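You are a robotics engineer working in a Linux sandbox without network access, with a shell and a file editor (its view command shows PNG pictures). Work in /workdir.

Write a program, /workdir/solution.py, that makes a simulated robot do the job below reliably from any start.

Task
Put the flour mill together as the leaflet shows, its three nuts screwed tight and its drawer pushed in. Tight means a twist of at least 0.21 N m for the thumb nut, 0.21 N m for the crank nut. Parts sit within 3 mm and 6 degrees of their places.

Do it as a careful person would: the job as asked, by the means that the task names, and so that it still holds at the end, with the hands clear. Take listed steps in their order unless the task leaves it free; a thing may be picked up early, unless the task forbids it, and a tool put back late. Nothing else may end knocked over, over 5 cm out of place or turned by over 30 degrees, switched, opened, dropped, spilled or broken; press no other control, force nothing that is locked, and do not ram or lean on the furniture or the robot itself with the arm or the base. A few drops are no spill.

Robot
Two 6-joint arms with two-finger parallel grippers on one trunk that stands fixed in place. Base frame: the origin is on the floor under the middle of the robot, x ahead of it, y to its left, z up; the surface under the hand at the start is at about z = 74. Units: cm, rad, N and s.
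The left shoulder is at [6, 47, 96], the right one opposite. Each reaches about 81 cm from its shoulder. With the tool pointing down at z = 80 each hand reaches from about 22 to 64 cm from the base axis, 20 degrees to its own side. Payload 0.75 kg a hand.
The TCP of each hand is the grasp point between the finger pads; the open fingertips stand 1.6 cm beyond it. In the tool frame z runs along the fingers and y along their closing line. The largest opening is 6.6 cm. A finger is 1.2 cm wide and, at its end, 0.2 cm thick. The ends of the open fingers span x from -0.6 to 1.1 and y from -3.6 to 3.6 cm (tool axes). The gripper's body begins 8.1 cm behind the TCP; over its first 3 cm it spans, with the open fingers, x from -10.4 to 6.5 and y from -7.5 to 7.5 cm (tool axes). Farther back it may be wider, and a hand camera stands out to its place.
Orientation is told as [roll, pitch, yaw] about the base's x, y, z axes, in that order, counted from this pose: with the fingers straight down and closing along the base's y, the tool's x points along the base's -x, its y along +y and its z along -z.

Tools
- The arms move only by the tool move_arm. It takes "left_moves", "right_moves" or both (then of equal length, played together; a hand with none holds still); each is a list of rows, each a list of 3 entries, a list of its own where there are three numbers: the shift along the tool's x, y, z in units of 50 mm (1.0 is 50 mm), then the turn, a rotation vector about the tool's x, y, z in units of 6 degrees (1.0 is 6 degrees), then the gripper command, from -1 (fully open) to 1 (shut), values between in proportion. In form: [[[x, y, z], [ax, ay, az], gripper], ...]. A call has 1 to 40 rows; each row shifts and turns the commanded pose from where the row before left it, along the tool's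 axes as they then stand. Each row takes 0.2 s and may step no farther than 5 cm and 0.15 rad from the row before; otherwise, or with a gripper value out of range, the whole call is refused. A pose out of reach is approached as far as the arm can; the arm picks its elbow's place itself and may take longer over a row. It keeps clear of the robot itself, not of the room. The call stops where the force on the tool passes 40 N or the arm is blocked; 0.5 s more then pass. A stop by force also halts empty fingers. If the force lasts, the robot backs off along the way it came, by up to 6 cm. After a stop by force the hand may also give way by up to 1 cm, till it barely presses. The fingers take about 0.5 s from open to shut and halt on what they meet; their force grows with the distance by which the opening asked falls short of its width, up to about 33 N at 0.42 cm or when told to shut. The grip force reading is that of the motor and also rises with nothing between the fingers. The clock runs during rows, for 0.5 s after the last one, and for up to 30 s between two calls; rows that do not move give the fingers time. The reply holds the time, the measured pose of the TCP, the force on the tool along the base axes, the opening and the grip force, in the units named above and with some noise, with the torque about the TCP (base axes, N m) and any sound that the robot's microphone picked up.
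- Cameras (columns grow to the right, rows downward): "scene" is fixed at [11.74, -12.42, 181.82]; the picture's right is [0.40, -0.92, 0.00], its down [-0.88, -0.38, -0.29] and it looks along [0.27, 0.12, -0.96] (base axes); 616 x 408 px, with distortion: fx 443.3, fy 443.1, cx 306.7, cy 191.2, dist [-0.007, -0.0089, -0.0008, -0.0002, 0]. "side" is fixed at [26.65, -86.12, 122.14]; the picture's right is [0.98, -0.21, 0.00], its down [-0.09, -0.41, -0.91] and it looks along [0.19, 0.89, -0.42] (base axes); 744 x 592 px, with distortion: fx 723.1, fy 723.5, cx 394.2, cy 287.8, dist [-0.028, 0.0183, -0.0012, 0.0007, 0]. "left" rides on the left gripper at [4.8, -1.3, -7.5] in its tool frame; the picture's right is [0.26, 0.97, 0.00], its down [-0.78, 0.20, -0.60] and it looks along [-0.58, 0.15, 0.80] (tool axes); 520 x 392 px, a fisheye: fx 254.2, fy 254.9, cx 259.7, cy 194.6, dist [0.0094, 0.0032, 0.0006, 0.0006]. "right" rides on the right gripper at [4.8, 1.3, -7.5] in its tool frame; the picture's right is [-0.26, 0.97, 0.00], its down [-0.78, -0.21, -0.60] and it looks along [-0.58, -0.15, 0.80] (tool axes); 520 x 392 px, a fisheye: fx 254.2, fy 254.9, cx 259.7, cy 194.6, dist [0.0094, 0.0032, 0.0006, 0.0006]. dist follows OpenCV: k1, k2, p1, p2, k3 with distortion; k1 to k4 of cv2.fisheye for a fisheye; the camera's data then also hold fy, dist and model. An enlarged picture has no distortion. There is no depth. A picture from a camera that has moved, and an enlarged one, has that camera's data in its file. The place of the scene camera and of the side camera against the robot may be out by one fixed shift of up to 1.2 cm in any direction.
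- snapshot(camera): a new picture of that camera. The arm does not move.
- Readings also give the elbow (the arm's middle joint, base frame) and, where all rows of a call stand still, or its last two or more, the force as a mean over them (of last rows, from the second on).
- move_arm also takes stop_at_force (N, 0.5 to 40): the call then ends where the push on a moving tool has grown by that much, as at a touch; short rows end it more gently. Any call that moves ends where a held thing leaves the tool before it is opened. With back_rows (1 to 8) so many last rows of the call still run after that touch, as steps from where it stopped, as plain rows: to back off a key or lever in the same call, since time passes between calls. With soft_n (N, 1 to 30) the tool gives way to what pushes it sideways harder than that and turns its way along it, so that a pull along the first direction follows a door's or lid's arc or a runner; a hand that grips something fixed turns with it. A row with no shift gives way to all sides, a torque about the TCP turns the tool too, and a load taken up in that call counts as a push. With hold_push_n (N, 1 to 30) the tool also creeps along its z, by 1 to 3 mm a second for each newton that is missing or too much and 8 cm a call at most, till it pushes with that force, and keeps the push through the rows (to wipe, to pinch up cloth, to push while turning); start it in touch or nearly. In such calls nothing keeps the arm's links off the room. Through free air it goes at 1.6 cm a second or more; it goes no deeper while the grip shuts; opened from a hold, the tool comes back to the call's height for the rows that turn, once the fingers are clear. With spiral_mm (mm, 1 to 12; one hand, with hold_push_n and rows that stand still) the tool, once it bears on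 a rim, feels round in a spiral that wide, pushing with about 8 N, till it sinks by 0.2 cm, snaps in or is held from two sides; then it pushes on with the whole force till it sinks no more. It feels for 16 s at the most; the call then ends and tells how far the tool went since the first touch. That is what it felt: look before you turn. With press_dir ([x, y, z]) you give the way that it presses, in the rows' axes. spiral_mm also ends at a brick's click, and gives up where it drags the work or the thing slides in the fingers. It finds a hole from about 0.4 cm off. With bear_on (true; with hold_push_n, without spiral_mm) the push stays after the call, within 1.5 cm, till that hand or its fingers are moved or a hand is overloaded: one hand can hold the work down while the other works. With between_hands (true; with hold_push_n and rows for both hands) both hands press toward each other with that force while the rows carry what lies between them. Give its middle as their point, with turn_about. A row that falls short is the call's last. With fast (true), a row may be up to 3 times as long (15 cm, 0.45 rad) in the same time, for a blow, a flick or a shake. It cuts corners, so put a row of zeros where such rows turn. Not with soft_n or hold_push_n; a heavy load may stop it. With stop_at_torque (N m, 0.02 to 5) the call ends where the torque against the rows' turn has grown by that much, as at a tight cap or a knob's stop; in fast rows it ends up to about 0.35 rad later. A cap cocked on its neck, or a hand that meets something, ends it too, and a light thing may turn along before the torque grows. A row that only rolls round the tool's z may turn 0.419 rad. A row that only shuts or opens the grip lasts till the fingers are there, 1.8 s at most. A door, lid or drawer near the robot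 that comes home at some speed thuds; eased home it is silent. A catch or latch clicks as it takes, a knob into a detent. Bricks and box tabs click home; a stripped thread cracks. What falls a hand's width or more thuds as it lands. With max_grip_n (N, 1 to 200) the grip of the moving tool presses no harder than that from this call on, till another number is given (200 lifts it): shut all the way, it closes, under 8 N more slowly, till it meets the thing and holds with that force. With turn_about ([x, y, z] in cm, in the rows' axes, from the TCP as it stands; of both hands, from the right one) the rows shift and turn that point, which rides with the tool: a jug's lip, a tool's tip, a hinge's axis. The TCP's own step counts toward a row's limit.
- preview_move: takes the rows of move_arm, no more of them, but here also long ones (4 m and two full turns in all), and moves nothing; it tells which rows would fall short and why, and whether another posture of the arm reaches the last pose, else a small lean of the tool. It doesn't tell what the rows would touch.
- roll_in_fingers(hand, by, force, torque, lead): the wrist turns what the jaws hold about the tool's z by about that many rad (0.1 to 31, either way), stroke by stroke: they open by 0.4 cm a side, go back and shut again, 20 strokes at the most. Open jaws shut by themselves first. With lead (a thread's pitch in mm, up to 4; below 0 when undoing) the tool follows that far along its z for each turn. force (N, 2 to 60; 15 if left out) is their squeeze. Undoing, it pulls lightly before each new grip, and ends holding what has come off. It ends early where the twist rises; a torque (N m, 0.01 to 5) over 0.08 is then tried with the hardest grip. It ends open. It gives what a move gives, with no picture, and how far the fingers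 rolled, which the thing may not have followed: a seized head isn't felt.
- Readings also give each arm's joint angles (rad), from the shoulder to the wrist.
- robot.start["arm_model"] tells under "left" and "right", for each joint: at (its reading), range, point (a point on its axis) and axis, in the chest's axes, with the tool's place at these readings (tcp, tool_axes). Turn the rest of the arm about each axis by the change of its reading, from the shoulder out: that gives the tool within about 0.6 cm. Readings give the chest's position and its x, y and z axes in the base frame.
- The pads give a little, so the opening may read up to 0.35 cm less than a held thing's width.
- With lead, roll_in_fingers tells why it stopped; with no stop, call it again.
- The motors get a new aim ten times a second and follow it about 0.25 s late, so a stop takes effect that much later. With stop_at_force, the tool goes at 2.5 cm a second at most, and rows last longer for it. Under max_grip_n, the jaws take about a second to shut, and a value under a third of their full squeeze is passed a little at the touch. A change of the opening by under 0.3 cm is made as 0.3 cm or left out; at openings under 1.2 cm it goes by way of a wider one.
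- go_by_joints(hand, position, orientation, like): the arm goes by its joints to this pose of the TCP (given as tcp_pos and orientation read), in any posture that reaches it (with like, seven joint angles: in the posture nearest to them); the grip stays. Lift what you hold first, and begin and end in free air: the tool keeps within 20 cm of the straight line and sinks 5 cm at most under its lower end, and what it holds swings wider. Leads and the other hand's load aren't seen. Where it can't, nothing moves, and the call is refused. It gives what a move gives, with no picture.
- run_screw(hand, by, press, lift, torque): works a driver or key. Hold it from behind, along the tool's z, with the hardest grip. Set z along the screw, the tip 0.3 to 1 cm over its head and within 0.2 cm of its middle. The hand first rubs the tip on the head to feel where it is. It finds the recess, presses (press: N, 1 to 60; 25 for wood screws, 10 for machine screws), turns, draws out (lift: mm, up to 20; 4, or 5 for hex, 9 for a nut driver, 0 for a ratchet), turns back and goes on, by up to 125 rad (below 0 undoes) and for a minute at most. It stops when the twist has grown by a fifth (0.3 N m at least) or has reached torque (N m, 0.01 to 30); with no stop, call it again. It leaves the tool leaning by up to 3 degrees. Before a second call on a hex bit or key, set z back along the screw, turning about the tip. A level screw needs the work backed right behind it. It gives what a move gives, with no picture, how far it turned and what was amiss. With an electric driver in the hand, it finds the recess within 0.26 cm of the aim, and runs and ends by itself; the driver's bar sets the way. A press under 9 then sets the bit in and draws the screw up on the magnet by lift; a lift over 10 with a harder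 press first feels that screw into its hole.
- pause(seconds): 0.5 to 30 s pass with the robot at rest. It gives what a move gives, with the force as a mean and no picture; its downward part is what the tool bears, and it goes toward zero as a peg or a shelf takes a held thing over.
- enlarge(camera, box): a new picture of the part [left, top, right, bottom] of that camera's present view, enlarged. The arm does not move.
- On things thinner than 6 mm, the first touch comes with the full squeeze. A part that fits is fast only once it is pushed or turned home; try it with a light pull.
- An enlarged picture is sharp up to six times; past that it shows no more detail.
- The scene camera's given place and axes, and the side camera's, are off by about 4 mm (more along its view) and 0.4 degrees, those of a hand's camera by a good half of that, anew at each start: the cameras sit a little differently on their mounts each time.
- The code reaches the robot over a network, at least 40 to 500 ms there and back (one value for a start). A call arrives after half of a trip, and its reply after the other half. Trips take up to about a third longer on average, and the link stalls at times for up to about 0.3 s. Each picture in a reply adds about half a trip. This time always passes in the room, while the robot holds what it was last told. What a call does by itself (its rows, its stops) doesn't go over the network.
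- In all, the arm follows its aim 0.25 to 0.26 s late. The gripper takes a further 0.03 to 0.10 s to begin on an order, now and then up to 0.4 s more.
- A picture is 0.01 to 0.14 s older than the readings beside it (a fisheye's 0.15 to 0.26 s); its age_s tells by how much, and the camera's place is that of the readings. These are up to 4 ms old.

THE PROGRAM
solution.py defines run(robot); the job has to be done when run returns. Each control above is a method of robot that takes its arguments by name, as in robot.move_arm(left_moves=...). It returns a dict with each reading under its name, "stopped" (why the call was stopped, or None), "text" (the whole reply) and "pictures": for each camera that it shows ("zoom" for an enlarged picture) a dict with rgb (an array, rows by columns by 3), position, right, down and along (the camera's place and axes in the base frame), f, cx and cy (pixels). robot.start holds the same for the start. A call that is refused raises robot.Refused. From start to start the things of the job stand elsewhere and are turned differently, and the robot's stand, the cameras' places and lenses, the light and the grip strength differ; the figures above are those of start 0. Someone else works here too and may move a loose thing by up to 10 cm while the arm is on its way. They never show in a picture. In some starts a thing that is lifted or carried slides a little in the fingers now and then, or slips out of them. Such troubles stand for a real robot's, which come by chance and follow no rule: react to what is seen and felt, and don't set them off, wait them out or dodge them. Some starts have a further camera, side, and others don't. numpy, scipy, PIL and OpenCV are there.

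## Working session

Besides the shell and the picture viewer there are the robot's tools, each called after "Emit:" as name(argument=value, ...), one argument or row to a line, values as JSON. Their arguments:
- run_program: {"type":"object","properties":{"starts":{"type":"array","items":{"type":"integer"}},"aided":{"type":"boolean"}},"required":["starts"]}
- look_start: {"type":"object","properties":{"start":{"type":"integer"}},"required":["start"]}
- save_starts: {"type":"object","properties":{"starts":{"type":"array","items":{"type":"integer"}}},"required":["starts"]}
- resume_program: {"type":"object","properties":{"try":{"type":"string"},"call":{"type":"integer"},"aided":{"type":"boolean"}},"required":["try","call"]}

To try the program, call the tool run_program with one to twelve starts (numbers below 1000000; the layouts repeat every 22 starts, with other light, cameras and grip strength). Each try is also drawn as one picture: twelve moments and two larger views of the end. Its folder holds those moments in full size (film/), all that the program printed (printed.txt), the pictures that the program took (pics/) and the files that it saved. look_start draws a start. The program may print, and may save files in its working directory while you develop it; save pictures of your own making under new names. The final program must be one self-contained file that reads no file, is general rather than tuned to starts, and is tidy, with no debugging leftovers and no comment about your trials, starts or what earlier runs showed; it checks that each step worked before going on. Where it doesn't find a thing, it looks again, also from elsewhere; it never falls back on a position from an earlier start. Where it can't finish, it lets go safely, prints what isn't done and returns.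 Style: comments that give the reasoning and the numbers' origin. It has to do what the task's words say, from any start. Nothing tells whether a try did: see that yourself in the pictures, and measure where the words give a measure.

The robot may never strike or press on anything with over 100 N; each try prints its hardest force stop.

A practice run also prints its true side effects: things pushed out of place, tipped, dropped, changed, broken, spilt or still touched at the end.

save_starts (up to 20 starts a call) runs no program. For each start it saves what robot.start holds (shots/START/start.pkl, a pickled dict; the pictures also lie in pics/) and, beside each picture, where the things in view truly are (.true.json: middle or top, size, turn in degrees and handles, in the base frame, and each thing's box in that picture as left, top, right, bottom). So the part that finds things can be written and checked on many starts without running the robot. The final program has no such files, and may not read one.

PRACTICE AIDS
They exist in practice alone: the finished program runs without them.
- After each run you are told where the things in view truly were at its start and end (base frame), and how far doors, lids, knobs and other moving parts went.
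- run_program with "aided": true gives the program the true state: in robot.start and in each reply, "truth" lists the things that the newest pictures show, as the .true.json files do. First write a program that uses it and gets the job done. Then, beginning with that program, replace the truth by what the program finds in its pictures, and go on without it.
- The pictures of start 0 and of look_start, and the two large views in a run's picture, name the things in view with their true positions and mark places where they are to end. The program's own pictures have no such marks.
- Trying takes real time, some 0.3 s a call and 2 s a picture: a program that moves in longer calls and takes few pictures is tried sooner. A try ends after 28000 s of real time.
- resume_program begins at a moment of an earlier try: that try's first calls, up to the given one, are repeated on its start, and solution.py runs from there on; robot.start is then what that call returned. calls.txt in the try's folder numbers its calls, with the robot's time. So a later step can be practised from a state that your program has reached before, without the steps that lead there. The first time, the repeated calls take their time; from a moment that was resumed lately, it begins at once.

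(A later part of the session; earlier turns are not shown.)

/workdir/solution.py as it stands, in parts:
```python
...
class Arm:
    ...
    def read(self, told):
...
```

```bash
cd /workdir; export OMP_NUM_THREADS=1; python3 - <<'EOF'
import re
p='/workdir/src/60_world.py'; s=open(p).read(); s=re.sub(r'\n{4,}','\n\n\n',s); open(p,'w').write(s)
EOF
python3 dev/build.py; python3 -c "import solution; print('ok')"; python3 dev/dry.py 12 2>&1 | tail -4; rm -rf src_b060; cp -r src src_b060; cp solution.py solution_b060.py; grep -c "" solution.py
```

```text
/workdir/solution.py 3206 lines
ok
   drawer (0s)
     take drawer right (90,30 toll 0.1) -2.1 0 0 (0s)
The mill is put together.
clock 863
3205
```

Emit:
run_program(
  starts=[157,160,162,163,166,167,168,169,172,173,176,177],
  aided=false,
)

```text
start 157: the program ran to its end; ended at 2161 s after 1166 calls; force stops 0; side effects: none; picture: runs/060_start157/film.png
truly, at the start (base frame, cm): flour mill base middle [46.1, 8.0, 83.5], turned -90.0 degrees; flour drawer middle [33.8, -29.2, 76.2], turned 43.0 degrees; bushing middle [45.1, 49.3, 76.9], turned -89.0 degrees; bushing middle [45.2, 43.3, 76.9], turned -89.0 degrees; spindle middle [52.5, 33.5, 82.1], turned -89.0 degrees; cone burr middle [44.9, 35.8, 77.6], turned -89.0 degrees; burr housing middle [30.2, -12.7, 76.3], turned 111.0 degrees; hopper middle [44.6, -12.4, 76.6], turned -64.0 degrees; spacer middle [52.6, 49.5, 80.4], turned -89.0 degrees; spacer middle [52.7, 43.5, 80.4], turned -89.0 degrees; bridge bar middle [37.7, 43.2, 77.2], turned -89.0 degrees; crank middle [49.1, -27.1, 76.9], turned 113.0 degrees; thumb nut middle [27.8, 7.3, 74.7], turned -85.0 degrees; thumb nut middle [34.7, 1.7, 74.7], turned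 141.0 degrees; crank nut middle [38.5, 31.2, 77.3], turned 91.0 degrees; mill parts board middle [45.3, 40.3, 76.0], turned -89.0 degrees
truly, at the end (base frame, cm): flour mill base middle [46.2, 8.3, 83.5], turned -88.0 degrees; flour drawer middle [44.0, 8.1, 77.4], turned -88.0 degrees; bushing middle [46.2, 8.3, 80.7], turned 18.0 degrees; bushing middle [46.2, 8.2, 91.4], turned -28.0 degrees; spindle middle [46.2, 8.2, 87.7], turned -3.0 degrees; cone burr middle [46.2, 8.3, 83.8], turned -93.0 degrees; burr housing middle [46.2, 8.2, 83.1], turned -88.0 degrees; hopper middle [46.2, 8.2, 87.3], turned 14.0 degrees; spacer middle [46.1, 13.8, 86.0], turned -88.0 degrees; spacer middle [46.3, 2.6, 86.0], turned 168.0 degrees; bridge bar middle [46.2, 8.2, 90.9], turned 91.0 degrees; crank middle [46.3, 3.2, 95.3], turned -90.0 degrees; thumb nut middle [46.1, 13.9, 92.1], turned -90.0 degrees; thumb nut middle [46.4, 2.7, 92.1], turned 25.0 degrees; crank nut middle [46.2, 8.1, 95.7], turned -178.0 degrees; pusher middle [36.1, -53.8, 79.6], turned -90.0 degrees
A thumb nut is tight: it stood a twist of 0.43 N m.
second thumb nut: the thumb nut is not where it was; trying again
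A thumb nut is tight: it stood a twist of 0.47 N m.
A crank nut is tight: it stood a twist of 0.43 N m.
The mill is put together.

start 160: the program ran to its end; ended at 2305 s after 1368 calls; force stops 0; side effects: none; picture: runs/060_start160/film.png
truly, at the start (base frame, cm): flour mill base middle [46.8, -6.4, 83.5], turned -90.0 degrees; flour drawer middle [33.1, -39.6, 76.2], turned 108.0 degrees; bushing middle [39.0, 29.6, 76.9], turned -84.0 degrees; bushing middle [39.6, 23.6, 76.9], turned -84.0 degrees; spindle middle [47.5, 14.4, 82.1], turned -84.0 degrees; cone burr middle [39.8, 16.1, 77.6], turned -84.0 degrees; burr housing middle [34.6, -15.2, 76.3], turned -93.0 degrees; hopper middle [45.8, -26.3, 76.6], turned 178.0 degrees; spacer middle [46.4, 30.3, 80.4], turned -84.0 degrees; spacer middle [47.0, 24.4, 80.4], turned -84.0 degrees; bridge bar middle [32.1, 22.9, 77.2], turned -84.0 degrees; crank middle [46.7, -40.9, 76.9], turned 43.0 degrees; thumb nut middle [32.1, -2.0, 74.7], turned 102.0 degrees; thumb nut middle [35.6, -26.7, 74.7], turned -29.0 degrees; crank nut middle [33.8, 11.0, 77.3], turned 96.0 degrees; mill parts board middle [39.9, 20.6, 76.0], turned -84.0 degrees
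truly, at the end (base frame, cm): flour mill base middle [47.9, -5.1, 83.5], turned -80.0 degrees; flour drawer middle [45.7, -5.5, 77.4], turned -80.0 degrees; bushing middle [47.9, -5.0, 80.7], turned -169.0 degrees; bushing middle [47.9, -5.1, 91.4], turned 14.0 degrees; spindle middle [47.9, -5.1, 87.7], turned -84.0 degrees; cone burr middle [48.0, -5.0, 83.8], turned -83.0 degrees; burr housing middle [47.9, -5.0, 83.1], turned -80.0 degrees; hopper middle [47.9, -5.0, 87.3], turned -157.0 degrees; spacer middle [46.9, 0.5, 86.0], turned 39.0 degrees; spacer middle [48.9, -10.5, 86.0], turned 83.0 degrees; bridge bar middle [47.9, -5.0, 90.9], turned -80.0 degrees; crank middle [48.8, -9.9, 95.4], turned -80.0 degrees; thumb nut middle [46.9, 0.4, 92.1], turned 118.0 degrees; thumb nut middle [48.9, -10.6, 92.1], turned 12.0 degrees; crank nut middle [47.9, -5.1, 95.7], turned -37.0 degrees; pusher middle [44.1, -68.8, 79.6], turned -90.0 degrees
A thumb nut is tight: it stood a twist of 0.48 N m.
A thumb nut is tight: it stood a twist of 0.34 N m.
A crank nut is tight: it stood a twist of 0.50 N m.
The mill is put together.

start 162: the program ran to its end; ended at 2295 s after 1183 calls; force stops 0; side effects: none; picture: runs/060_start162/film.png
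truly, at the start (base frame, cm): flour mill base middle [45.5, 0.8, 83.5], turned -88.0 degrees; flour drawer middle [31.9, -36.1, 76.2], turned 165.0 degrees; bushing middle [40.7, 38.3, 76.9], turned -94.0 degrees; bushing middle [40.3, 32.3, 76.9], turned -94.0 degrees; spindle middle [46.6, 21.8, 82.1], turned -94.0 degrees; cone burr middle [39.3, 24.8, 77.6], turned -94.0 degrees; burr housing middle [32.0, -17.3, 76.3], turned -93.0 degrees; hopper middle [47.9, -18.8, 76.6], turned 86.0 degrees; spacer middle [48.2, 37.8, 80.4], turned -94.0 degrees; spacer middle [47.8, 31.8, 80.4], turned -94.0 degrees; bridge bar middle [32.8, 32.8, 77.2], turned -94.0 degrees; crank middle [40.3, -31.0, 76.9], turned -83.0 degrees; thumb nut middle [55.4, 12.1, 74.7], turned 133.0 degrees; thumb nut middle [33.4, -2.3, 74.7], turned 103.0 degrees; crank nut middle [32.5, 20.8, 77.3], turned 86.0 degrees; mill parts board middle [40.1, 29.3, 76.0], turned -94.0 degrees
truly, at the end (base frame, cm): flour mill base middle [45.7, 0.9, 83.5], turned -87.0 degrees; flour drawer middle [43.5, 0.9, 77.4], turned -87.0 degrees; bushing middle [45.7, 1.0, 80.7], turned -12.0 degrees; bushing middle [45.7, 0.9, 91.4], turned -45.0 degrees; spindle middle [45.7, 0.9, 87.7], turned -91.0 degrees; cone burr middle [45.7, 1.0, 83.8], turned 88.0 degrees; burr housing middle [45.6, 0.9, 83.1], turned 93.0 degrees; hopper middle [45.7, 1.0, 87.3], turned 122.0 degrees; spacer middle [45.4, 6.5, 86.0], turned -44.0 degrees; spacer middle [45.9, -4.7, 86.0], turned 172.0 degrees; bridge bar middle [45.7, 1.0, 90.9], turned 93.0 degrees; crank middle [45.7, -4.1, 95.3], turned -90.0 degrees; thumb nut middle [45.4, 6.5, 92.1], turned 103.0 degrees; thumb nut middle [45.9, -4.7, 92.1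], turned 164.0 degrees; crank nut middle [45.7, 0.8, 95.7], turned 0.0 degrees; pusher middle [36.1, -58.8, 79.6], turned -90.0 degrees
A thumb nut is tight: it stood a twist of 0.46 N m.
A thumb nut is tight: it stood a twist of 0.38 N m.
A crank nut is tight: it stood a twist of 0.51 N m.
The mill is put together.

start 163: the program ran to its end; ended at 2232 s after 1340 calls; force stops 0; side effects: none; picture: runs/060_start163/film.png
truly, at the start (base frame, cm): flour mill base middle [46.2, -5.5, 83.5], turned -90.0 degrees; flour drawer middle [37.5, -50.2, 76.2], turned -98.0 degrees; bushing middle [37.9, 34.5, 76.9], turned -90.0 degrees; bushing middle [37.9, 28.5, 76.9], turned -90.0 degrees; spindle middle [45.0, 18.5, 82.1], turned -90.0 degrees; cone burr middle [37.5, 21.0, 77.6], turned -90.0 degrees; burr housing middle [31.3, -3.7, 76.3], turned 135.0 degrees; hopper middle [46.3, -29.8, 76.6], turned 123.0 degrees; spacer middle [45.4, 34.6, 80.4], turned -90.0 degrees; spacer middle [45.4, 28.6, 80.4], turned -90.0 degrees; bridge bar middle [30.4, 28.4, 77.2], turned -90.0 degrees; crank middle [33.8, -29.9, 76.9], turned 131.0 degrees; thumb nut middle [50.6, -18.5, 74.7], turned -164.0 degrees; thumb nut middle [52.2, 8.0, 74.7], turned 95.0 degrees; crank nut middle [31.0, 16.4, 77.3], turned 90.0 degrees; mill parts board middle [37.9, 25.5, 76.0], turned -90.0 degrees
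truly, at the end (base frame, cm): flour mill base middle [47.4, -5.8, 83.5], turned -92.0 degrees; flour drawer middle [45.2, -5.6, 77.4], turned -92.0 degrees; bushing middle [47.4, -5.8, 91.4], turned -19.0 degrees; bushing middle [47.4, -5.7, 80.8], turned -144.0 degrees; spindle middle [47.4, -5.8, 87.7], turned 85.0 degrees; cone burr middle [47.4, -5.8, 83.8], turned 85.0 degrees; burr housing middle [47.4, -5.7, 83.1], turned -92.0 degrees; hopper middle [47.4, -5.7, 87.3], turned 158.0 degrees; spacer middle [47.7, -0.2, 86.0], turned -47.0 degrees; spacer middle [47.2, -11.3, 86.0], turned 149.0 degrees; bridge bar middle [47.4, -5.8, 90.9], turned 88.0 degrees; crank middle [47.2, -10.8, 95.3], turned -92.0 degrees; thumb nut middle [47.2, -11.4, 92.1], turned 86.0 degrees; thumb nut middle [47.6, -0.2, 92.1], turned 83.0 degrees; crank nut middle [47.4, -6.0, 95.7], turned -168.0 degrees; pusher middle [36.1, -68.8, 79.6], turned -90.0 degrees
first thumb nut: the left arm was stopped: stopped in row 16 (left hand): the held thing left the tool; the commanded pose is now the measured one; trying again
A thumb nut is tight: it stood a twist of 0.37 N m.
A thumb nut is tight: it stood a twist of 0.23 N m.
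A crank nut is tight: it stood a twist of 0.38 N m.
The mill is put together.

start 166: the program ran to its end; ended at 2154 s after 1431 calls; force stops 0; side effects: none; picture: runs/060_start166/film.png
truly, at the start (base frame, cm): flour mill base middle [56.1, 3.0, 83.5], turned -90.0 degrees; flour drawer middle [50.7, -40.5, 76.2], turned 30.0 degrees; bushing middle [54.4, 42.8, 76.9], turned -98.0 degrees; bushing middle [53.6, 36.8, 76.9], turned -98.0 degrees; spindle middle [59.1, 26.0, 82.1], turned -98.0 degrees; cone burr middle [52.0, 29.5, 77.6], turned -98.0 degrees; burr housing middle [42.9, -22.4, 76.3], turned -69.0 degrees; hopper middle [56.2, -23.6, 76.6], turned 79.0 degrees; spacer middle [61.9, 41.7, 80.4], turned -98.0 degrees; spacer middle [61.0, 35.8, 80.4], turned -98.0 degrees; bridge bar middle [46.2, 37.9, 77.2], turned -98.0 degrees; crank middle [41.8, -1.3, 76.9], turned 179.0 degrees; thumb nut middle [41.4, 14.3, 74.7], turned 160.0 degrees; thumb nut middle [39.7, 3.8, 74.7], turned 150.0 degrees; crank nut middle [45.0, 25.9, 77.3], turned 82.0 degrees; mill parts board middle [53.2, 33.9, 76.0], turned -98.0 degrees
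truly, at the end (base frame, cm): flour mill base middle [51.9, 2.8, 83.5], turned -65.0 degrees; flour drawer middle [49.9, 1.8, 77.4], turned -65.0 degrees; bushing middle [51.9, 2.8, 80.7], turned -6.0 degrees; bushing middle [52.0, 2.6, 91.4], turned -53.0 degrees; spindle middle [52.0, 2.7, 87.7], turned -161.0 degrees; cone burr middle [52.0, 2.7, 83.8], turned -71.0 degrees; burr housing middle [52.0, 2.7, 83.1], turned 115.0 degrees; hopper middle [52.0, 2.7, 87.3], turned 56.0 degrees; spacer middle [49.6, 7.8, 86.0], turned -97.0 degrees; spacer middle [54.3, -2.4, 86.0], turned -167.0 degrees; bridge bar middle [52.0, 2.7, 90.9], turned -65.0 degrees; crank middle [53.9, -2.0, 95.3], turned -67.0 degrees; thumb nut middle [49.6, 7.8, 92.1], turned -164.0 degrees; thumb nut middle [54.3, -2.3, 92.1], turned 147.0 degrees; crank nut middle [52.0, 2.5, 95.7], turned -28.0 degrees; pusher middle [46.1, -58.8, 79.6], turned -90.0 degrees
A thumb nut is tight: it stood a twist of 0.41 N m.
A thumb nut is tight: it stood a twist of 0.40 N m.
A crank nut is tight: it stood a twist of 0.47 N m.
The mill is put together.

start 167: the program ran to its end; ended at 1820 s after 1165 calls; force stops 0; side effects: none; picture: runs/060_start167/film.png
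truly, at the start (base frame, cm): flour mill base middle [46.1, -2.0, 83.5], turned -90.0 degrees; flour drawer middle [35.0, -36.6, 76.2], turned -162.0 degrees; bushing middle [38.8, 39.2, 76.9], turned -90.0 degrees; bushing middle [38.9, 33.2, 76.9], turned -90.0 degrees; spindle middle [45.9, 23.2, 82.1], turned -90.0 degrees; cone burr middle [38.4, 25.7, 77.6], turned -90.0 degrees; burr housing middle [32.5, -12.0, 76.3], turned 117.0 degrees; hopper middle [47.3, -19.3, 76.6], turned -24.0 degrees; spacer middle [46.3, 39.2, 80.4], turned -90.0 degrees; spacer middle [46.4, 33.2, 80.4], turned -90.0 degrees; bridge bar middle [31.4, 33.1, 77.2], turned -90.0 degrees; crank middle [47.9, -45.2, 76.9], turned -136.0 degrees; thumb nut middle [34.3, 13.2, 74.7], turned 95.0 degrees; thumb nut middle [51.4, 10.8, 74.7], turned 68.0 degrees; crank nut middle [31.9, 21.1, 77.3], turned 90.0 degrees; mill parts board middle [38.9, 30.2, 76.0], turned -90.0 degrees
truly, at the end (base frame, cm): flour mill base middle [46.5, -1.8, 83.5], turned -89.0 degrees; flour drawer middle [44.2, -1.9, 77.4], turned -89.0 degrees; bushing middle [46.5, -1.9, 91.4], turned 84.0 degrees; bushing middle [46.5, -1.7, 80.7], turned -146.0 degrees; spindle middle [46.5, -1.8, 87.7], turned 85.0 degrees; cone burr middle [46.5, -1.7, 83.8], turned -95.0 degrees; burr housing middle [46.4, -1.7, 83.1], turned -89.0 degrees; hopper middle [46.4, -1.7, 87.3], turned -8.0 degrees; spacer middle [46.3, 3.8, 86.0], turned 168.0 degrees; spacer middle [46.5, -7.4, 86.0], turned -131.0 degrees; bridge bar middle [46.5, -1.8, 90.9], turned 91.0 degrees; crank middle [46.5, -6.8, 95.3], turned -90.0 degrees; thumb nut middle [46.3, 3.8, 92.1], turned -49.0 degrees; thumb nut middle [46.6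, -7.4, 92.1], turned 61.0 degrees; crank nut middle [46.5, -2.0, 95.7], turned -149.0 degrees; pusher middle [36.1, -63.8, 79.6], turned -90.0 degrees
A thumb nut is tight: it stood a twist of 0.38 N m.
A thumb nut is tight: it stood a twist of 0.36 N m.
A crank nut is tight: it stood a twist of 0.37 N m.
The mill is put together.

start 168: the program ran to its end; ended at 2080 s after 1343 calls; force stops 0; side effects: none; picture: runs/060_start168/film.png
truly, at the start (base frame, cm): flour mill base middle [44.4, -4.6, 83.5], turned -90.0 degrees; flour drawer middle [44.4, -50.2, 76.2], turned -175.0 degrees; bushing middle [49.4, 36.0, 76.9], turned -79.0 degrees; bushing middle [50.6, 30.1, 76.9], turned -79.0 degrees; spindle middle [59.4, 21.6, 82.1], turned -79.0 degrees; cone burr middle [51.5, 22.6, 77.6], turned -79.0 degrees; burr housing middle [30.6, -24.8, 76.3], turned 94.0 degrees; hopper middle [41.6, -22.0, 76.6], turned 180.0 degrees; spacer middle [56.8, 37.4, 80.4], turned -79.0 degrees; spacer middle [58.0, 31.5, 80.4], turned -79.0 degrees; bridge bar middle [43.2, 28.7, 77.2], turned -79.0 degrees; crank middle [32.0, -51.5, 76.9], turned 114.0 degrees; thumb nut middle [33.2, -9.3, 74.7], turned -72.0 degrees; thumb nut middle [32.9, 6.3, 74.7], turned -110.0 degrees; crank nut middle [46.0, 17.0, 77.3], turned 101.0 degrees; mill parts board middle [51.2, 27.2, 76.0], turned -79.0 degrees
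truly, at the end (base frame, cm): flour mill base middle [44.6, -4.7, 83.5], turned -91.0 degrees; flour drawer middle [42.3, -4.7, 77.4], turned -91.0 degrees; bushing middle [44.6, -4.7, 80.7], turned -142.0 degrees; bushing middle [44.6, -4.8, 91.4], turned -29.0 degrees; spindle middle [44.6, -4.8, 87.7], turned -96.0 degrees; cone burr middle [44.6, -4.8, 83.8], turned -96.0 degrees; burr housing middle [44.5, -4.8, 83.1], turned -91.0 degrees; hopper middle [44.4, -4.8, 87.3], turned -153.0 degrees; spacer middle [44.6, 0.8, 86.0], turned 0.0 degrees; spacer middle [44.4, -10.4, 86.0], turned 164.0 degrees; bridge bar middle [44.6, -4.8, 90.9], turned 89.0 degrees; crank middle [44.4, -9.8, 95.3], turned -92.0 degrees; thumb nut middle [44.4, -10.3, 92.1], turned 5.0 degrees; thumb nut middle [44.7, 0.9, 92.1], turned -43.0 degrees; crank nut middle [44.5, -5.0, 95.7], turned 67.0 degrees; pusher middle [36.1, -63.8, 79.6], turned -90.0 degrees
cone burr: the burr does not go on; trying again
A thumb nut is tight: it stood a twist of 0.38 N m.
A thumb nut is tight: it stood a twist of 0.53 N m.
A crank nut is tight: it stood a twist of 0.45 N m.
The mill is put together.

start 169: the program ran to its end; ended at 2456 s after 1482 calls; force stops 0; side effects: none; picture: runs/060_start169/film.png
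truly, at the start (base frame, cm): flour mill base middle [54.3, 1.6, 83.5], turned -90.0 degrees; flour drawer middle [45.7, -44.6, 76.2], turned -29.0 degrees; bushing middle [60.1, 38.5, 76.9], turned -92.0 degrees; bushing middle [59.9, 32.5, 76.9], turned -92.0 degrees; spindle middle [66.5, 22.2, 82.1], turned -92.0 degrees; cone burr middle [59.1, 25.0, 77.6], turned -92.0 degrees; burr housing middle [46.9, -19.9, 76.3], turned 93.0 degrees; hopper middle [56.8, -21.2, 76.6], turned -96.0 degrees; spacer middle [67.6, 38.2, 80.4], turned -92.0 degrees; spacer middle [67.4, 32.2, 80.4], turned -92.0 degrees; bridge bar middle [52.4, 32.7, 77.2], turned -92.0 degrees; crank middle [60.2, -34.1, 76.9], turned -92.0 degrees; thumb nut middle [40.4, 4.5, 74.7], turned 142.0 degrees; thumb nut middle [41.0, -3.6, 74.7], turned -167.0 degrees; crank nut middle [52.5, 20.7, 77.3], turned 88.0 degrees; mill parts board middle [59.8, 29.5, 76.0], turned -92.0 degrees
truly, at the end (base frame, cm): flour mill base middle [54.8, 0.5, 83.5], turned -98.0 degrees; flour drawer middle [52.6, 0.8, 77.4], turned -97.0 degrees; bushing middle [54.8, 0.5, 80.7], turned -20.0 degrees; bushing middle [54.8, 0.5, 91.4], turned -92.0 degrees; spindle middle [54.8, 0.5, 87.7], turned -111.0 degrees; cone burr middle [54.8, 0.5, 83.8], turned 160.0 degrees; burr housing middle [54.9, 0.5, 83.1], turned 82.0 degrees; hopper middle [54.9, 0.6, 87.3], turned -151.0 degrees; spacer middle [55.6, 6.1, 86.0], turned -126.0 degrees; spacer middle [54.1, -5.0, 86.0], turned -140.0 degrees; bridge bar middle [54.8, 0.5, 90.9], turned -97.0 degrees; crank middle [54.1, -4.4, 95.3], turned -98.0 degrees; thumb nut middle [55.6, 6.0, 92.1], turned 12.0 degrees; thumb nut middle [54.1, -5.1,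 92.1], turned -122.0 degrees; crank nut middle [54.8, 0.4, 95.7], turned 77.0 degrees; pusher middle [46.1, -63.8, 79.6], turned -90.0 degrees
burr housing: the thumb nut is not where it was; trying again
A thumb nut is tight: it stood a twist of 0.54 N m.
A thumb nut is tight: it stood a twist of 0.30 N m.
A crank nut is tight: it stood a twist of 0.46 N m.
The mill is put together.

start 172: the program ran to its end; ended at 1959 s after 1255 calls; force stops 0; side effects: none; picture: runs/060_start172/film.png
truly, at the start (base frame, cm): flour mill base middle [46.9, -2.8, 83.5], turned -89.0 degrees; flour drawer middle [39.0, -40.3, 76.2], turned -86.0 degrees; bushing middle [48.0, 33.3, 76.9], turned -88.0 degrees; bushing middle [48.2, 27.3, 76.9], turned -88.0 degrees; spindle middle [55.5, 17.5, 82.1], turned -88.0 degrees; cone burr middle [47.9, 19.8, 77.6], turned -88.0 degrees; burr housing middle [31.1, -25.4, 76.3], turned 119.0 degrees; hopper middle [45.3, -21.7, 76.6], turned -83.0 degrees; spacer middle [55.5, 33.5, 80.4], turned -88.0 degrees; spacer middle [55.7, 27.5, 80.4], turned -88.0 degrees; bridge bar middle [40.7, 27.0, 77.2], turned -88.0 degrees; crank middle [51.6, -39.3, 76.9], turned -97.0 degrees; thumb nut middle [32.2, -14.5, 74.7], turned 20.0 degrees; thumb nut middle [36.3, -7.7, 74.7], turned -155.0 degrees; crank nut middle [41.5, 15.1, 77.3], turned 92.0 degrees; mill parts board middle [48.3, 24.3, 76.0], turned -88.0 degrees
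truly, at the end (base frame, cm): flour mill base middle [47.2, -3.5, 83.5], turned -95.0 degrees; flour drawer middle [45.0, -3.2, 77.4], turned -95.0 degrees; bushing middle [47.3, -3.4, 80.7], turned -155.0 degrees; bushing middle [47.2, -3.6, 91.4], turned -36.0 degrees; spindle middle [47.2, -3.6, 87.7], turned -99.0 degrees; cone burr middle [47.3, -3.5, 83.8], turned -99.0 degrees; burr housing middle [47.2, -3.5, 83.1], turned -95.0 degrees; hopper middle [47.1, -3.5, 87.3], turned -56.0 degrees; spacer middle [47.7, 2.0, 86.0], turned 100.0 degrees; spacer middle [46.7, -9.1, 86.0], turned -125.0 degrees; bridge bar middle [47.2, -3.5, 90.9], turned 85.0 degrees; crank middle [46.7, -8.5, 95.3], turned -97.0 degrees; thumb nut middle [46.8, -9.1, 92.1], turned 41.0 degrees; thumb nut middle [47.7, 2.1, 92.1], turned 140.0 degrees; crank nut middle [47.2, -3.7, 95.7], turned 109.0 degrees; pusher middle [36.1, -63.8, 79.6], turned -90.0 degrees
A thumb nut is tight: it stood a twist of 0.50 N m.
A thumb nut is tight: it stood a twist of 0.52 N m.
A crank nut is tight: it stood a twist of 0.40 N m.
The mill is put together.

start 173: the program ran to its end; ended at 938 s after 588 calls; force stops 3, the hardest at 40 N; side effects: none; picture: runs/060_start173/film.png
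truly, at the start (base frame, cm): flour mill base middle [57.2, 10.8, 83.5], turned -92.0 degrees; flour drawer middle [45.8, -35.8, 76.2], turned -15.0 degrees; bushing middle [61.7, 46.0, 76.9], turned -95.0 degrees; bushing middle [61.1, 40.0, 76.9], turned -95.0 degrees; spindle middle [67.3, 29.5, 82.1], turned -95.0 degrees; cone burr middle [60.0, 32.6, 77.6], turned -95.0 degrees; burr housing middle [42.2, -18.4, 76.3], turned 100.0 degrees; hopper middle [54.5, -6.1, 76.6], turned 66.0 degrees; spacer middle [69.1, 45.4, 80.4], turned -95.0 degrees; spacer middle [68.6, 39.4, 80.4], turned -95.0 degrees; bridge bar middle [53.7, 40.7, 77.2], turned -95.0 degrees; crank middle [42.4, 7.3, 76.9], turned 28.0 degrees; thumb nut middle [41.9, -4.6, 74.7], turned 101.0 degrees; thumb nut middle [42.0, 17.2, 74.7], turned 78.0 degrees; crank nut middle [53.1, 28.7, 77.3], turned 85.0 degrees; mill parts board middle [60.9, 37.0, 76.0], turned -95.0 degrees
truly, at the end (base frame, cm): flour mill base middle [50.5, 5.2, 83.5], turned -107.0 degrees; flour drawer middle [45.8, -35.8, 76.2], turned -15.0 degrees; bushing middle [50.5, 5.2, 80.7], turned -166.0 degrees; bushing middle [61.1, 40.0, 76.9], turned -95.0 degrees; spindle middle [50.6, 5.2, 87.6], turned -131.0 degrees; cone burr middle [50.6, 5.3, 83.8], turned -40.0 degrees; burr housing middle [43.0, -12.7, 76.3], turned -160.0 degrees; hopper middle [51.9, -21.3, 76.6], turned 97.0 degrees; spacer middle [69.1, 45.4, 80.4], turned -95.0 degrees; spacer middle [68.6, 39.4, 80.4], turned -95.0 degrees; bridge bar middle [53.7, 40.7, 77.2], turned -95.0 degrees; crank middle [49.3, 20.5, 76.9], turned 157.0 degrees; thumb nut middle [39.8, -24.2, 74.7], turned 4.0 degrees; thumb nut middle [42.0,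 17.2, 74.7], turned 78.0 degrees; crank nut middle [53.1, 28.7, 77.3], turned 85.0 degrees; pusher middle [46.1, -53.8, 79.6], turned -90.0 degrees
burr housing: the housing is not where it was; trying again
burr housing: the left arm was stopped: stopped in row 5 (left hand): the force on the tool passed its limit at 40 N (the readings are from after the stop); the commanded pose is now the measured one; trying again
burr housing: the left arm was stopped: stopped in row 5 (left hand): the force on the tool passed its limit at 40 N (the readings are from after the stop); the commanded pose is now the measured one; trying again
burr housing: the left arm was stopped: stopped in row 5 (left hand): the force on the tool passed its limit at 40 N (the readings are from after the stop); the commanded pose is now the measured one; trying again
burr housing: no hand can get at the housing; trying again
burr housing: no hand can get at the housing; trying again
burr housing: no hand can get at the housing; trying again
Stopped: no hand can get at the housing. Not done: burr housing, first spacer, second spacer, hopper, bridge, upper bushing, first thumb nut, second thumb nut, crank, crank nut, drawer.

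start 176: the program ran to its end; ended at 2026 s after 1254 calls; force stops 0; side effects: none; picture: runs/060_start176/film.png
truly, at the start (base frame, cm): flour mill base middle [46.5, -2.0, 83.5], turned -92.0 degrees; flour drawer middle [38.0, -36.5, 76.2], turned 87.0 degrees; bushing middle [46.3, 39.1, 76.9], turned -93.0 degrees; bushing middle [46.0, 33.1, 76.9], turned -93.0 degrees; spindle middle [52.5, 22.8, 82.1], turned -93.0 degrees; cone burr middle [45.1, 25.7, 77.6], turned -93.0 degrees; burr housing middle [29.4, -10.7, 76.3], turned -30.0 degrees; hopper middle [39.7, -24.7, 76.6], turned -153.0 degrees; spacer middle [53.8, 38.8, 80.4], turned -93.0 degrees; spacer middle [53.5, 32.8, 80.4], turned -93.0 degrees; bridge bar middle [38.5, 33.5, 77.2], turned -93.0 degrees; crank middle [48.8, -26.3, 76.9], turned 87.0 degrees; thumb nut middle [34.8, 11.6, 74.7], turned 65.0 degrees; thumb nut middle [30.4, 1.7, 74.7], turned -32.0 degrees; crank nut middle [38.4, 21.5, 77.3], turned 87.0 degrees; mill parts board middle [45.9, 30.1, 76.0], turned -93.0 degrees
truly, at the end (base frame, cm): flour mill base middle [47.4, -2.5, 83.5], turned -93.0 degrees; flour drawer middle [45.1, -2.4, 77.4], turned -93.0 degrees; bushing middle [47.3, -2.5, 91.4], turned 125.0 degrees; bushing middle [47.4, -2.4, 80.8], turned -168.0 degrees; spindle middle [47.3, -2.5, 87.7], turned 83.0 degrees; cone burr middle [47.3, -2.5, 83.8], turned 85.0 degrees; burr housing middle [47.3, -2.4, 83.1], turned 87.0 degrees; hopper middle [47.4, -2.4, 87.3], turned -79.0 degrees; spacer middle [47.7, 3.1, 86.0], turned 177.0 degrees; spacer middle [47.0, -8.0, 86.0], turned -34.0 degrees; bridge bar middle [47.3, -2.4, 90.9], turned 87.0 degrees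; crank middle [47.0, -7.5, 95.4], turned -93.0 degrees; thumb nut middle [47.7, 3.1, 92.1], turned -71.0 degrees; thumb nut middle [47.0, -8.1, 92.1], turned -114.0 degrees; crank nut middle [47.3, -2.6, 95.7], turned 145.0 degrees; pusher middle [36.1, -63.8, 79.6], turned -90.0 degrees
A thumb nut is tight: it stood a twist of 0.41 N m.
A thumb nut is tight: it stood a twist of 0.34 N m.
A crank nut is tight: it stood a twist of 0.44 N m.
The mill is put together.

start 177: the program ran to its end; ended at 2040 s after 1192 calls; force stops 0; side effects: none; picture: runs/060_start177/film.png
truly, at the start (base frame, cm): flour mill base middle [47.1, 3.9, 83.5], turned -89.0 degrees; flour drawer middle [44.1, -38.8, 76.2], turned -135.0 degrees; bushing middle [42.8, 41.8, 76.9], turned -100.0 degrees; bushing middle [41.8, 35.9, 76.9], turned -100.0 degrees; spindle middle [46.9, 24.8, 82.1], turned -100.0 degrees; cone burr middle [40.0, 28.6, 77.6], turned -100.0 degrees; burr housing middle [31.1, -22.8, 76.3], turned -43.0 degrees; hopper middle [31.6, -8.6, 76.6], turned 73.0 degrees; spacer middle [50.2, 40.5, 80.4], turned -100.0 degrees; spacer middle [49.2, 34.5, 80.4], turned -100.0 degrees; bridge bar middle [34.4, 37.2, 77.2], turned -100.0 degrees; crank middle [44.9, -22.5, 76.9], turned 71.0 degrees; thumb nut middle [50.8, -11.6, 74.7], turned 104.0 degrees; thumb nut middle [31.7, 4.8, 74.7], turned 103.0 degrees; crank nut middle [32.8, 25.3, 77.3], turned 80.0 degrees; mill parts board middle [41.3, 32.9, 76.0], turned -100.0 degrees
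truly, at the end (base frame, cm): flour mill base middle [46.7, 3.9, 83.5], turned -87.0 degrees; flour drawer middle [44.5, 3.7, 77.4], turned -87.0 degrees; bushing middle [46.7, 3.9, 80.7], turned 20.0 degrees; bushing middle [46.7, 3.8, 91.4], turned -45.0 degrees; spindle middle [46.7, 3.8, 87.7], turned 180.0 degrees; cone burr middle [46.8, 3.9, 83.8], turned -91.0 degrees; burr housing middle [46.7, 3.9, 83.1], turned 93.0 degrees; hopper middle [46.6, 3.9, 87.3], turned -57.0 degrees; spacer middle [46.5, 9.5, 86.0], turned -73.0 degrees; spacer middle [47.0, -1.7, 86.0], turned 153.0 degrees; bridge bar middle [46.7, 3.8, 90.9], turned 93.0 degrees; crank middle [46.9, -1.2, 95.3], turned -88.0 degrees; thumb nut middle [47.0, -1.7, 92.1], turned 24.0 degrees; thumb nut middle [46.5, 9.5, 92.1], turned -57.0 degrees; crank nut middle [46.7, 3.6, 95.7], turned -156.0 degrees; pusher middle [36.1, -58.8, 79.6], turned -90.0 degrees
A thumb nut is tight: it stood a twist of 0.39 N m.
A thumb nut is tight: it stood a twist of 0.58 N m.
crank nut: the crank nut binds above its seat; trying again
A crank nut is tight: it stood a twist of 0.41 N m.
The mill is put together.
```

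```bash
cd /workdir; ls runs/060_start173 runs/060_start173/film; ls runs/060_start173/pics | grep png | tail -70 | tr '\n' ' '; tail -150 runs/060_start173/calls.txt | awk '{printf "%s:%s:%s ", $1,$2,$4}'
```

```text
runs/060_start173:
calls.txt
film
film.png
pics
printed.txt
solution.py

runs/060_start173/film:
00_0s.png
01_33s.png
02_90s.png
03_125s.png
04_174s.png
05_246s.png
06_339s.png
07_440s.png
08_619s.png
09_716s.png
10_840s.png
11_938s.png
393_zoom.png 398_left.png 399_zoom.png 402_zoom.png 409_zoom.png 412_left.png 413_zoom.png 416_zoom.png 431_zoom.png 445_zoom.png 452_right.png 453_zoom.png 456_zoom.png 457_zoom.png 458_zoom.png 459_zoom.png 460_zoom.png 461_zoom.png 462_zoom.png 463_zoom.png 464_zoom.png 465_zoom.png 466_zoom.png 467_zoom.png 468_zoom.png 469_scene.png 470_zoom.png 474_right.png 475_zoom.png 478_zoom.png 484_zoom.png 488_right.png 489_zoom.png 497_zoom.png 498_zoom.png 504_left.png 505_zoom.png 509_left.png 515_left.png 520_left.png 525_left.png 529_left.png 530_left.png 538_zoom.png 539_zoom.png 543_left.png 544_zoom.png 547_left.png 556_left.png 561_left.png 565_left.png 566_left.png 574_zoom.png 575_zoom.png 579_left.png 580_zoom.png 583_zoom.png 589_zoom.png 593_left.png 594_zoom.png 602_zoom.png 603_zoom.png 609_right.png 610_zoom.png 613_zoom.png 620_zoom.png 623_right.png 624_zoom.png 632_zoom.png 633_zoom.png 439:665.6:move_arm 440:666.8:move_arm 441:668.3:move_arm 442:670.1:move_arm 443:671.3:pause 444:671.5:enlarge 445:680.1:move_arm 446:681.3:pause 447:681.6:snapshot 448:682.2:enlarge 449:683.7:move_arm 450:684.9:move_arm 451:686.0:move_arm 452:687.0:move_arm 453:689.1:move_arm 454:691.1:move_arm 455:692.3:pause 456:692.6:enlarge 457:693.2:enlarge 458:703.6:move_arm 459:704.9:move_arm 460:712.5:move_arm 461:713.8:pause 462:715.0:pause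 463:715.2:snapshot 464:715.9:enlarge 465:718.0:move_arm 466:719.2:pause 467:719.5:snapshot 468:721.1:move_arm 469:722.3:move_arm 470:724.0:move_arm 471:725.8:move_arm 472:727.0:pause 473:727.3:snapshot 474:730.2:move_arm 475:731.1:go_by_joints 476:732.3:move_arm 477:733.5:pause 478:733.8:snapshot 479:736.3:move_arm 480:737.3:go_by_joints 481:738.4:move_arm 482:739.7:pause 483:739.9:snapshot 484:749.6:move_arm 485:750.6:move_arm 486:751.8:pause 487:752.0:snapshot 488:752.6:snapshot 489:754.2:move_arm 490:755.5:move_arm 491:756.7:move_arm 492:758.0:move_arm 493:760.0:move_arm 494:761.2:pause 495:761.5:enlarge 496:762.0:enlarge 497:768.4:move_arm 498:770.7:move_arm 499:772.0:pause 500:772.2:snapshot 501:772.8:enlarge 502:774.7:move_arm 503:776.0:pause 504:776.2:snapshot 505:778.1:move_arm 506:779.2:move_arm 507:780.4:move_arm 508:781.3:move_arm 509:782.7:move_arm 510:784.0:move_arm 511:786.0:move_arm 512:787.2:pause 513:787.5:snapshot 514:790.4:move_arm 515:791.4:go_by_joints 516:792.5:move_arm 517:793.8:pause 518:794.0:snapshot 519:797.3:move_arm 520:798.5:pause 521:798.7:snapshot 522:799.3:snapshot 523:800.8:move_arm 524:801.8:move_arm 525:802.9:move_arm 526:803.9:move_arm 527:805.2:move_arm 528:807.2:move_arm 529:808.4:pause 530:808.7:enlarge 531:809.2:enlarge 532:817.4:move_arm 533:820.3:move_arm 534:821.6:pause 535:821.8:snapshot 536:822.5:enlarge 537:824.5:move_arm 538:825.8:pause 539:826.0:enlarge 540:827.7:move_arm 541:828.8:move_arm 542:830.2:move_arm 543:832.1:move_arm 544:833.4:pause 545:833.6:enlarge 546:839.5:move_arm 547:840.8:pause 548:841.0:snapshot 549:841.7:enlarge 550:843.6:move_arm 551:844.5:move_arm 552:845.5:move_arm 553:846.4:move_arm 554:849.0:move_arm 555:851.0:move_arm 556:852.2:pause 557:852.5:enlarge 558:853.0:enlarge 559:863.8:move_arm 560:865.2:move_arm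 561:870.9:move_arm 562:872.1:pause 563:873.3:pause 564:873.6:snapshot 565:874.2:enlarge 566:876.2:move_arm 567:877.5:pause 568:877.7:enlarge 569:879.3:move_arm 570:880.4:move_arm 571:881.8:move_arm 572:883.5:move_arm 573:884.8:pause 574:885.0:enlarge 575:889.9:move_arm 576:891.1:pause 577:891.4:snapshot 578:891.9:enlarge 579:893.4:move_arm 580:894.6:move_arm 581:895.7:move_arm 582:896.7:move_arm 583:899.0:move_arm 584:901.0:move_arm 585:902.2:pause 586:902.5:enlarge 587:902.9:enlarge 588:938.0:move_arm 
```

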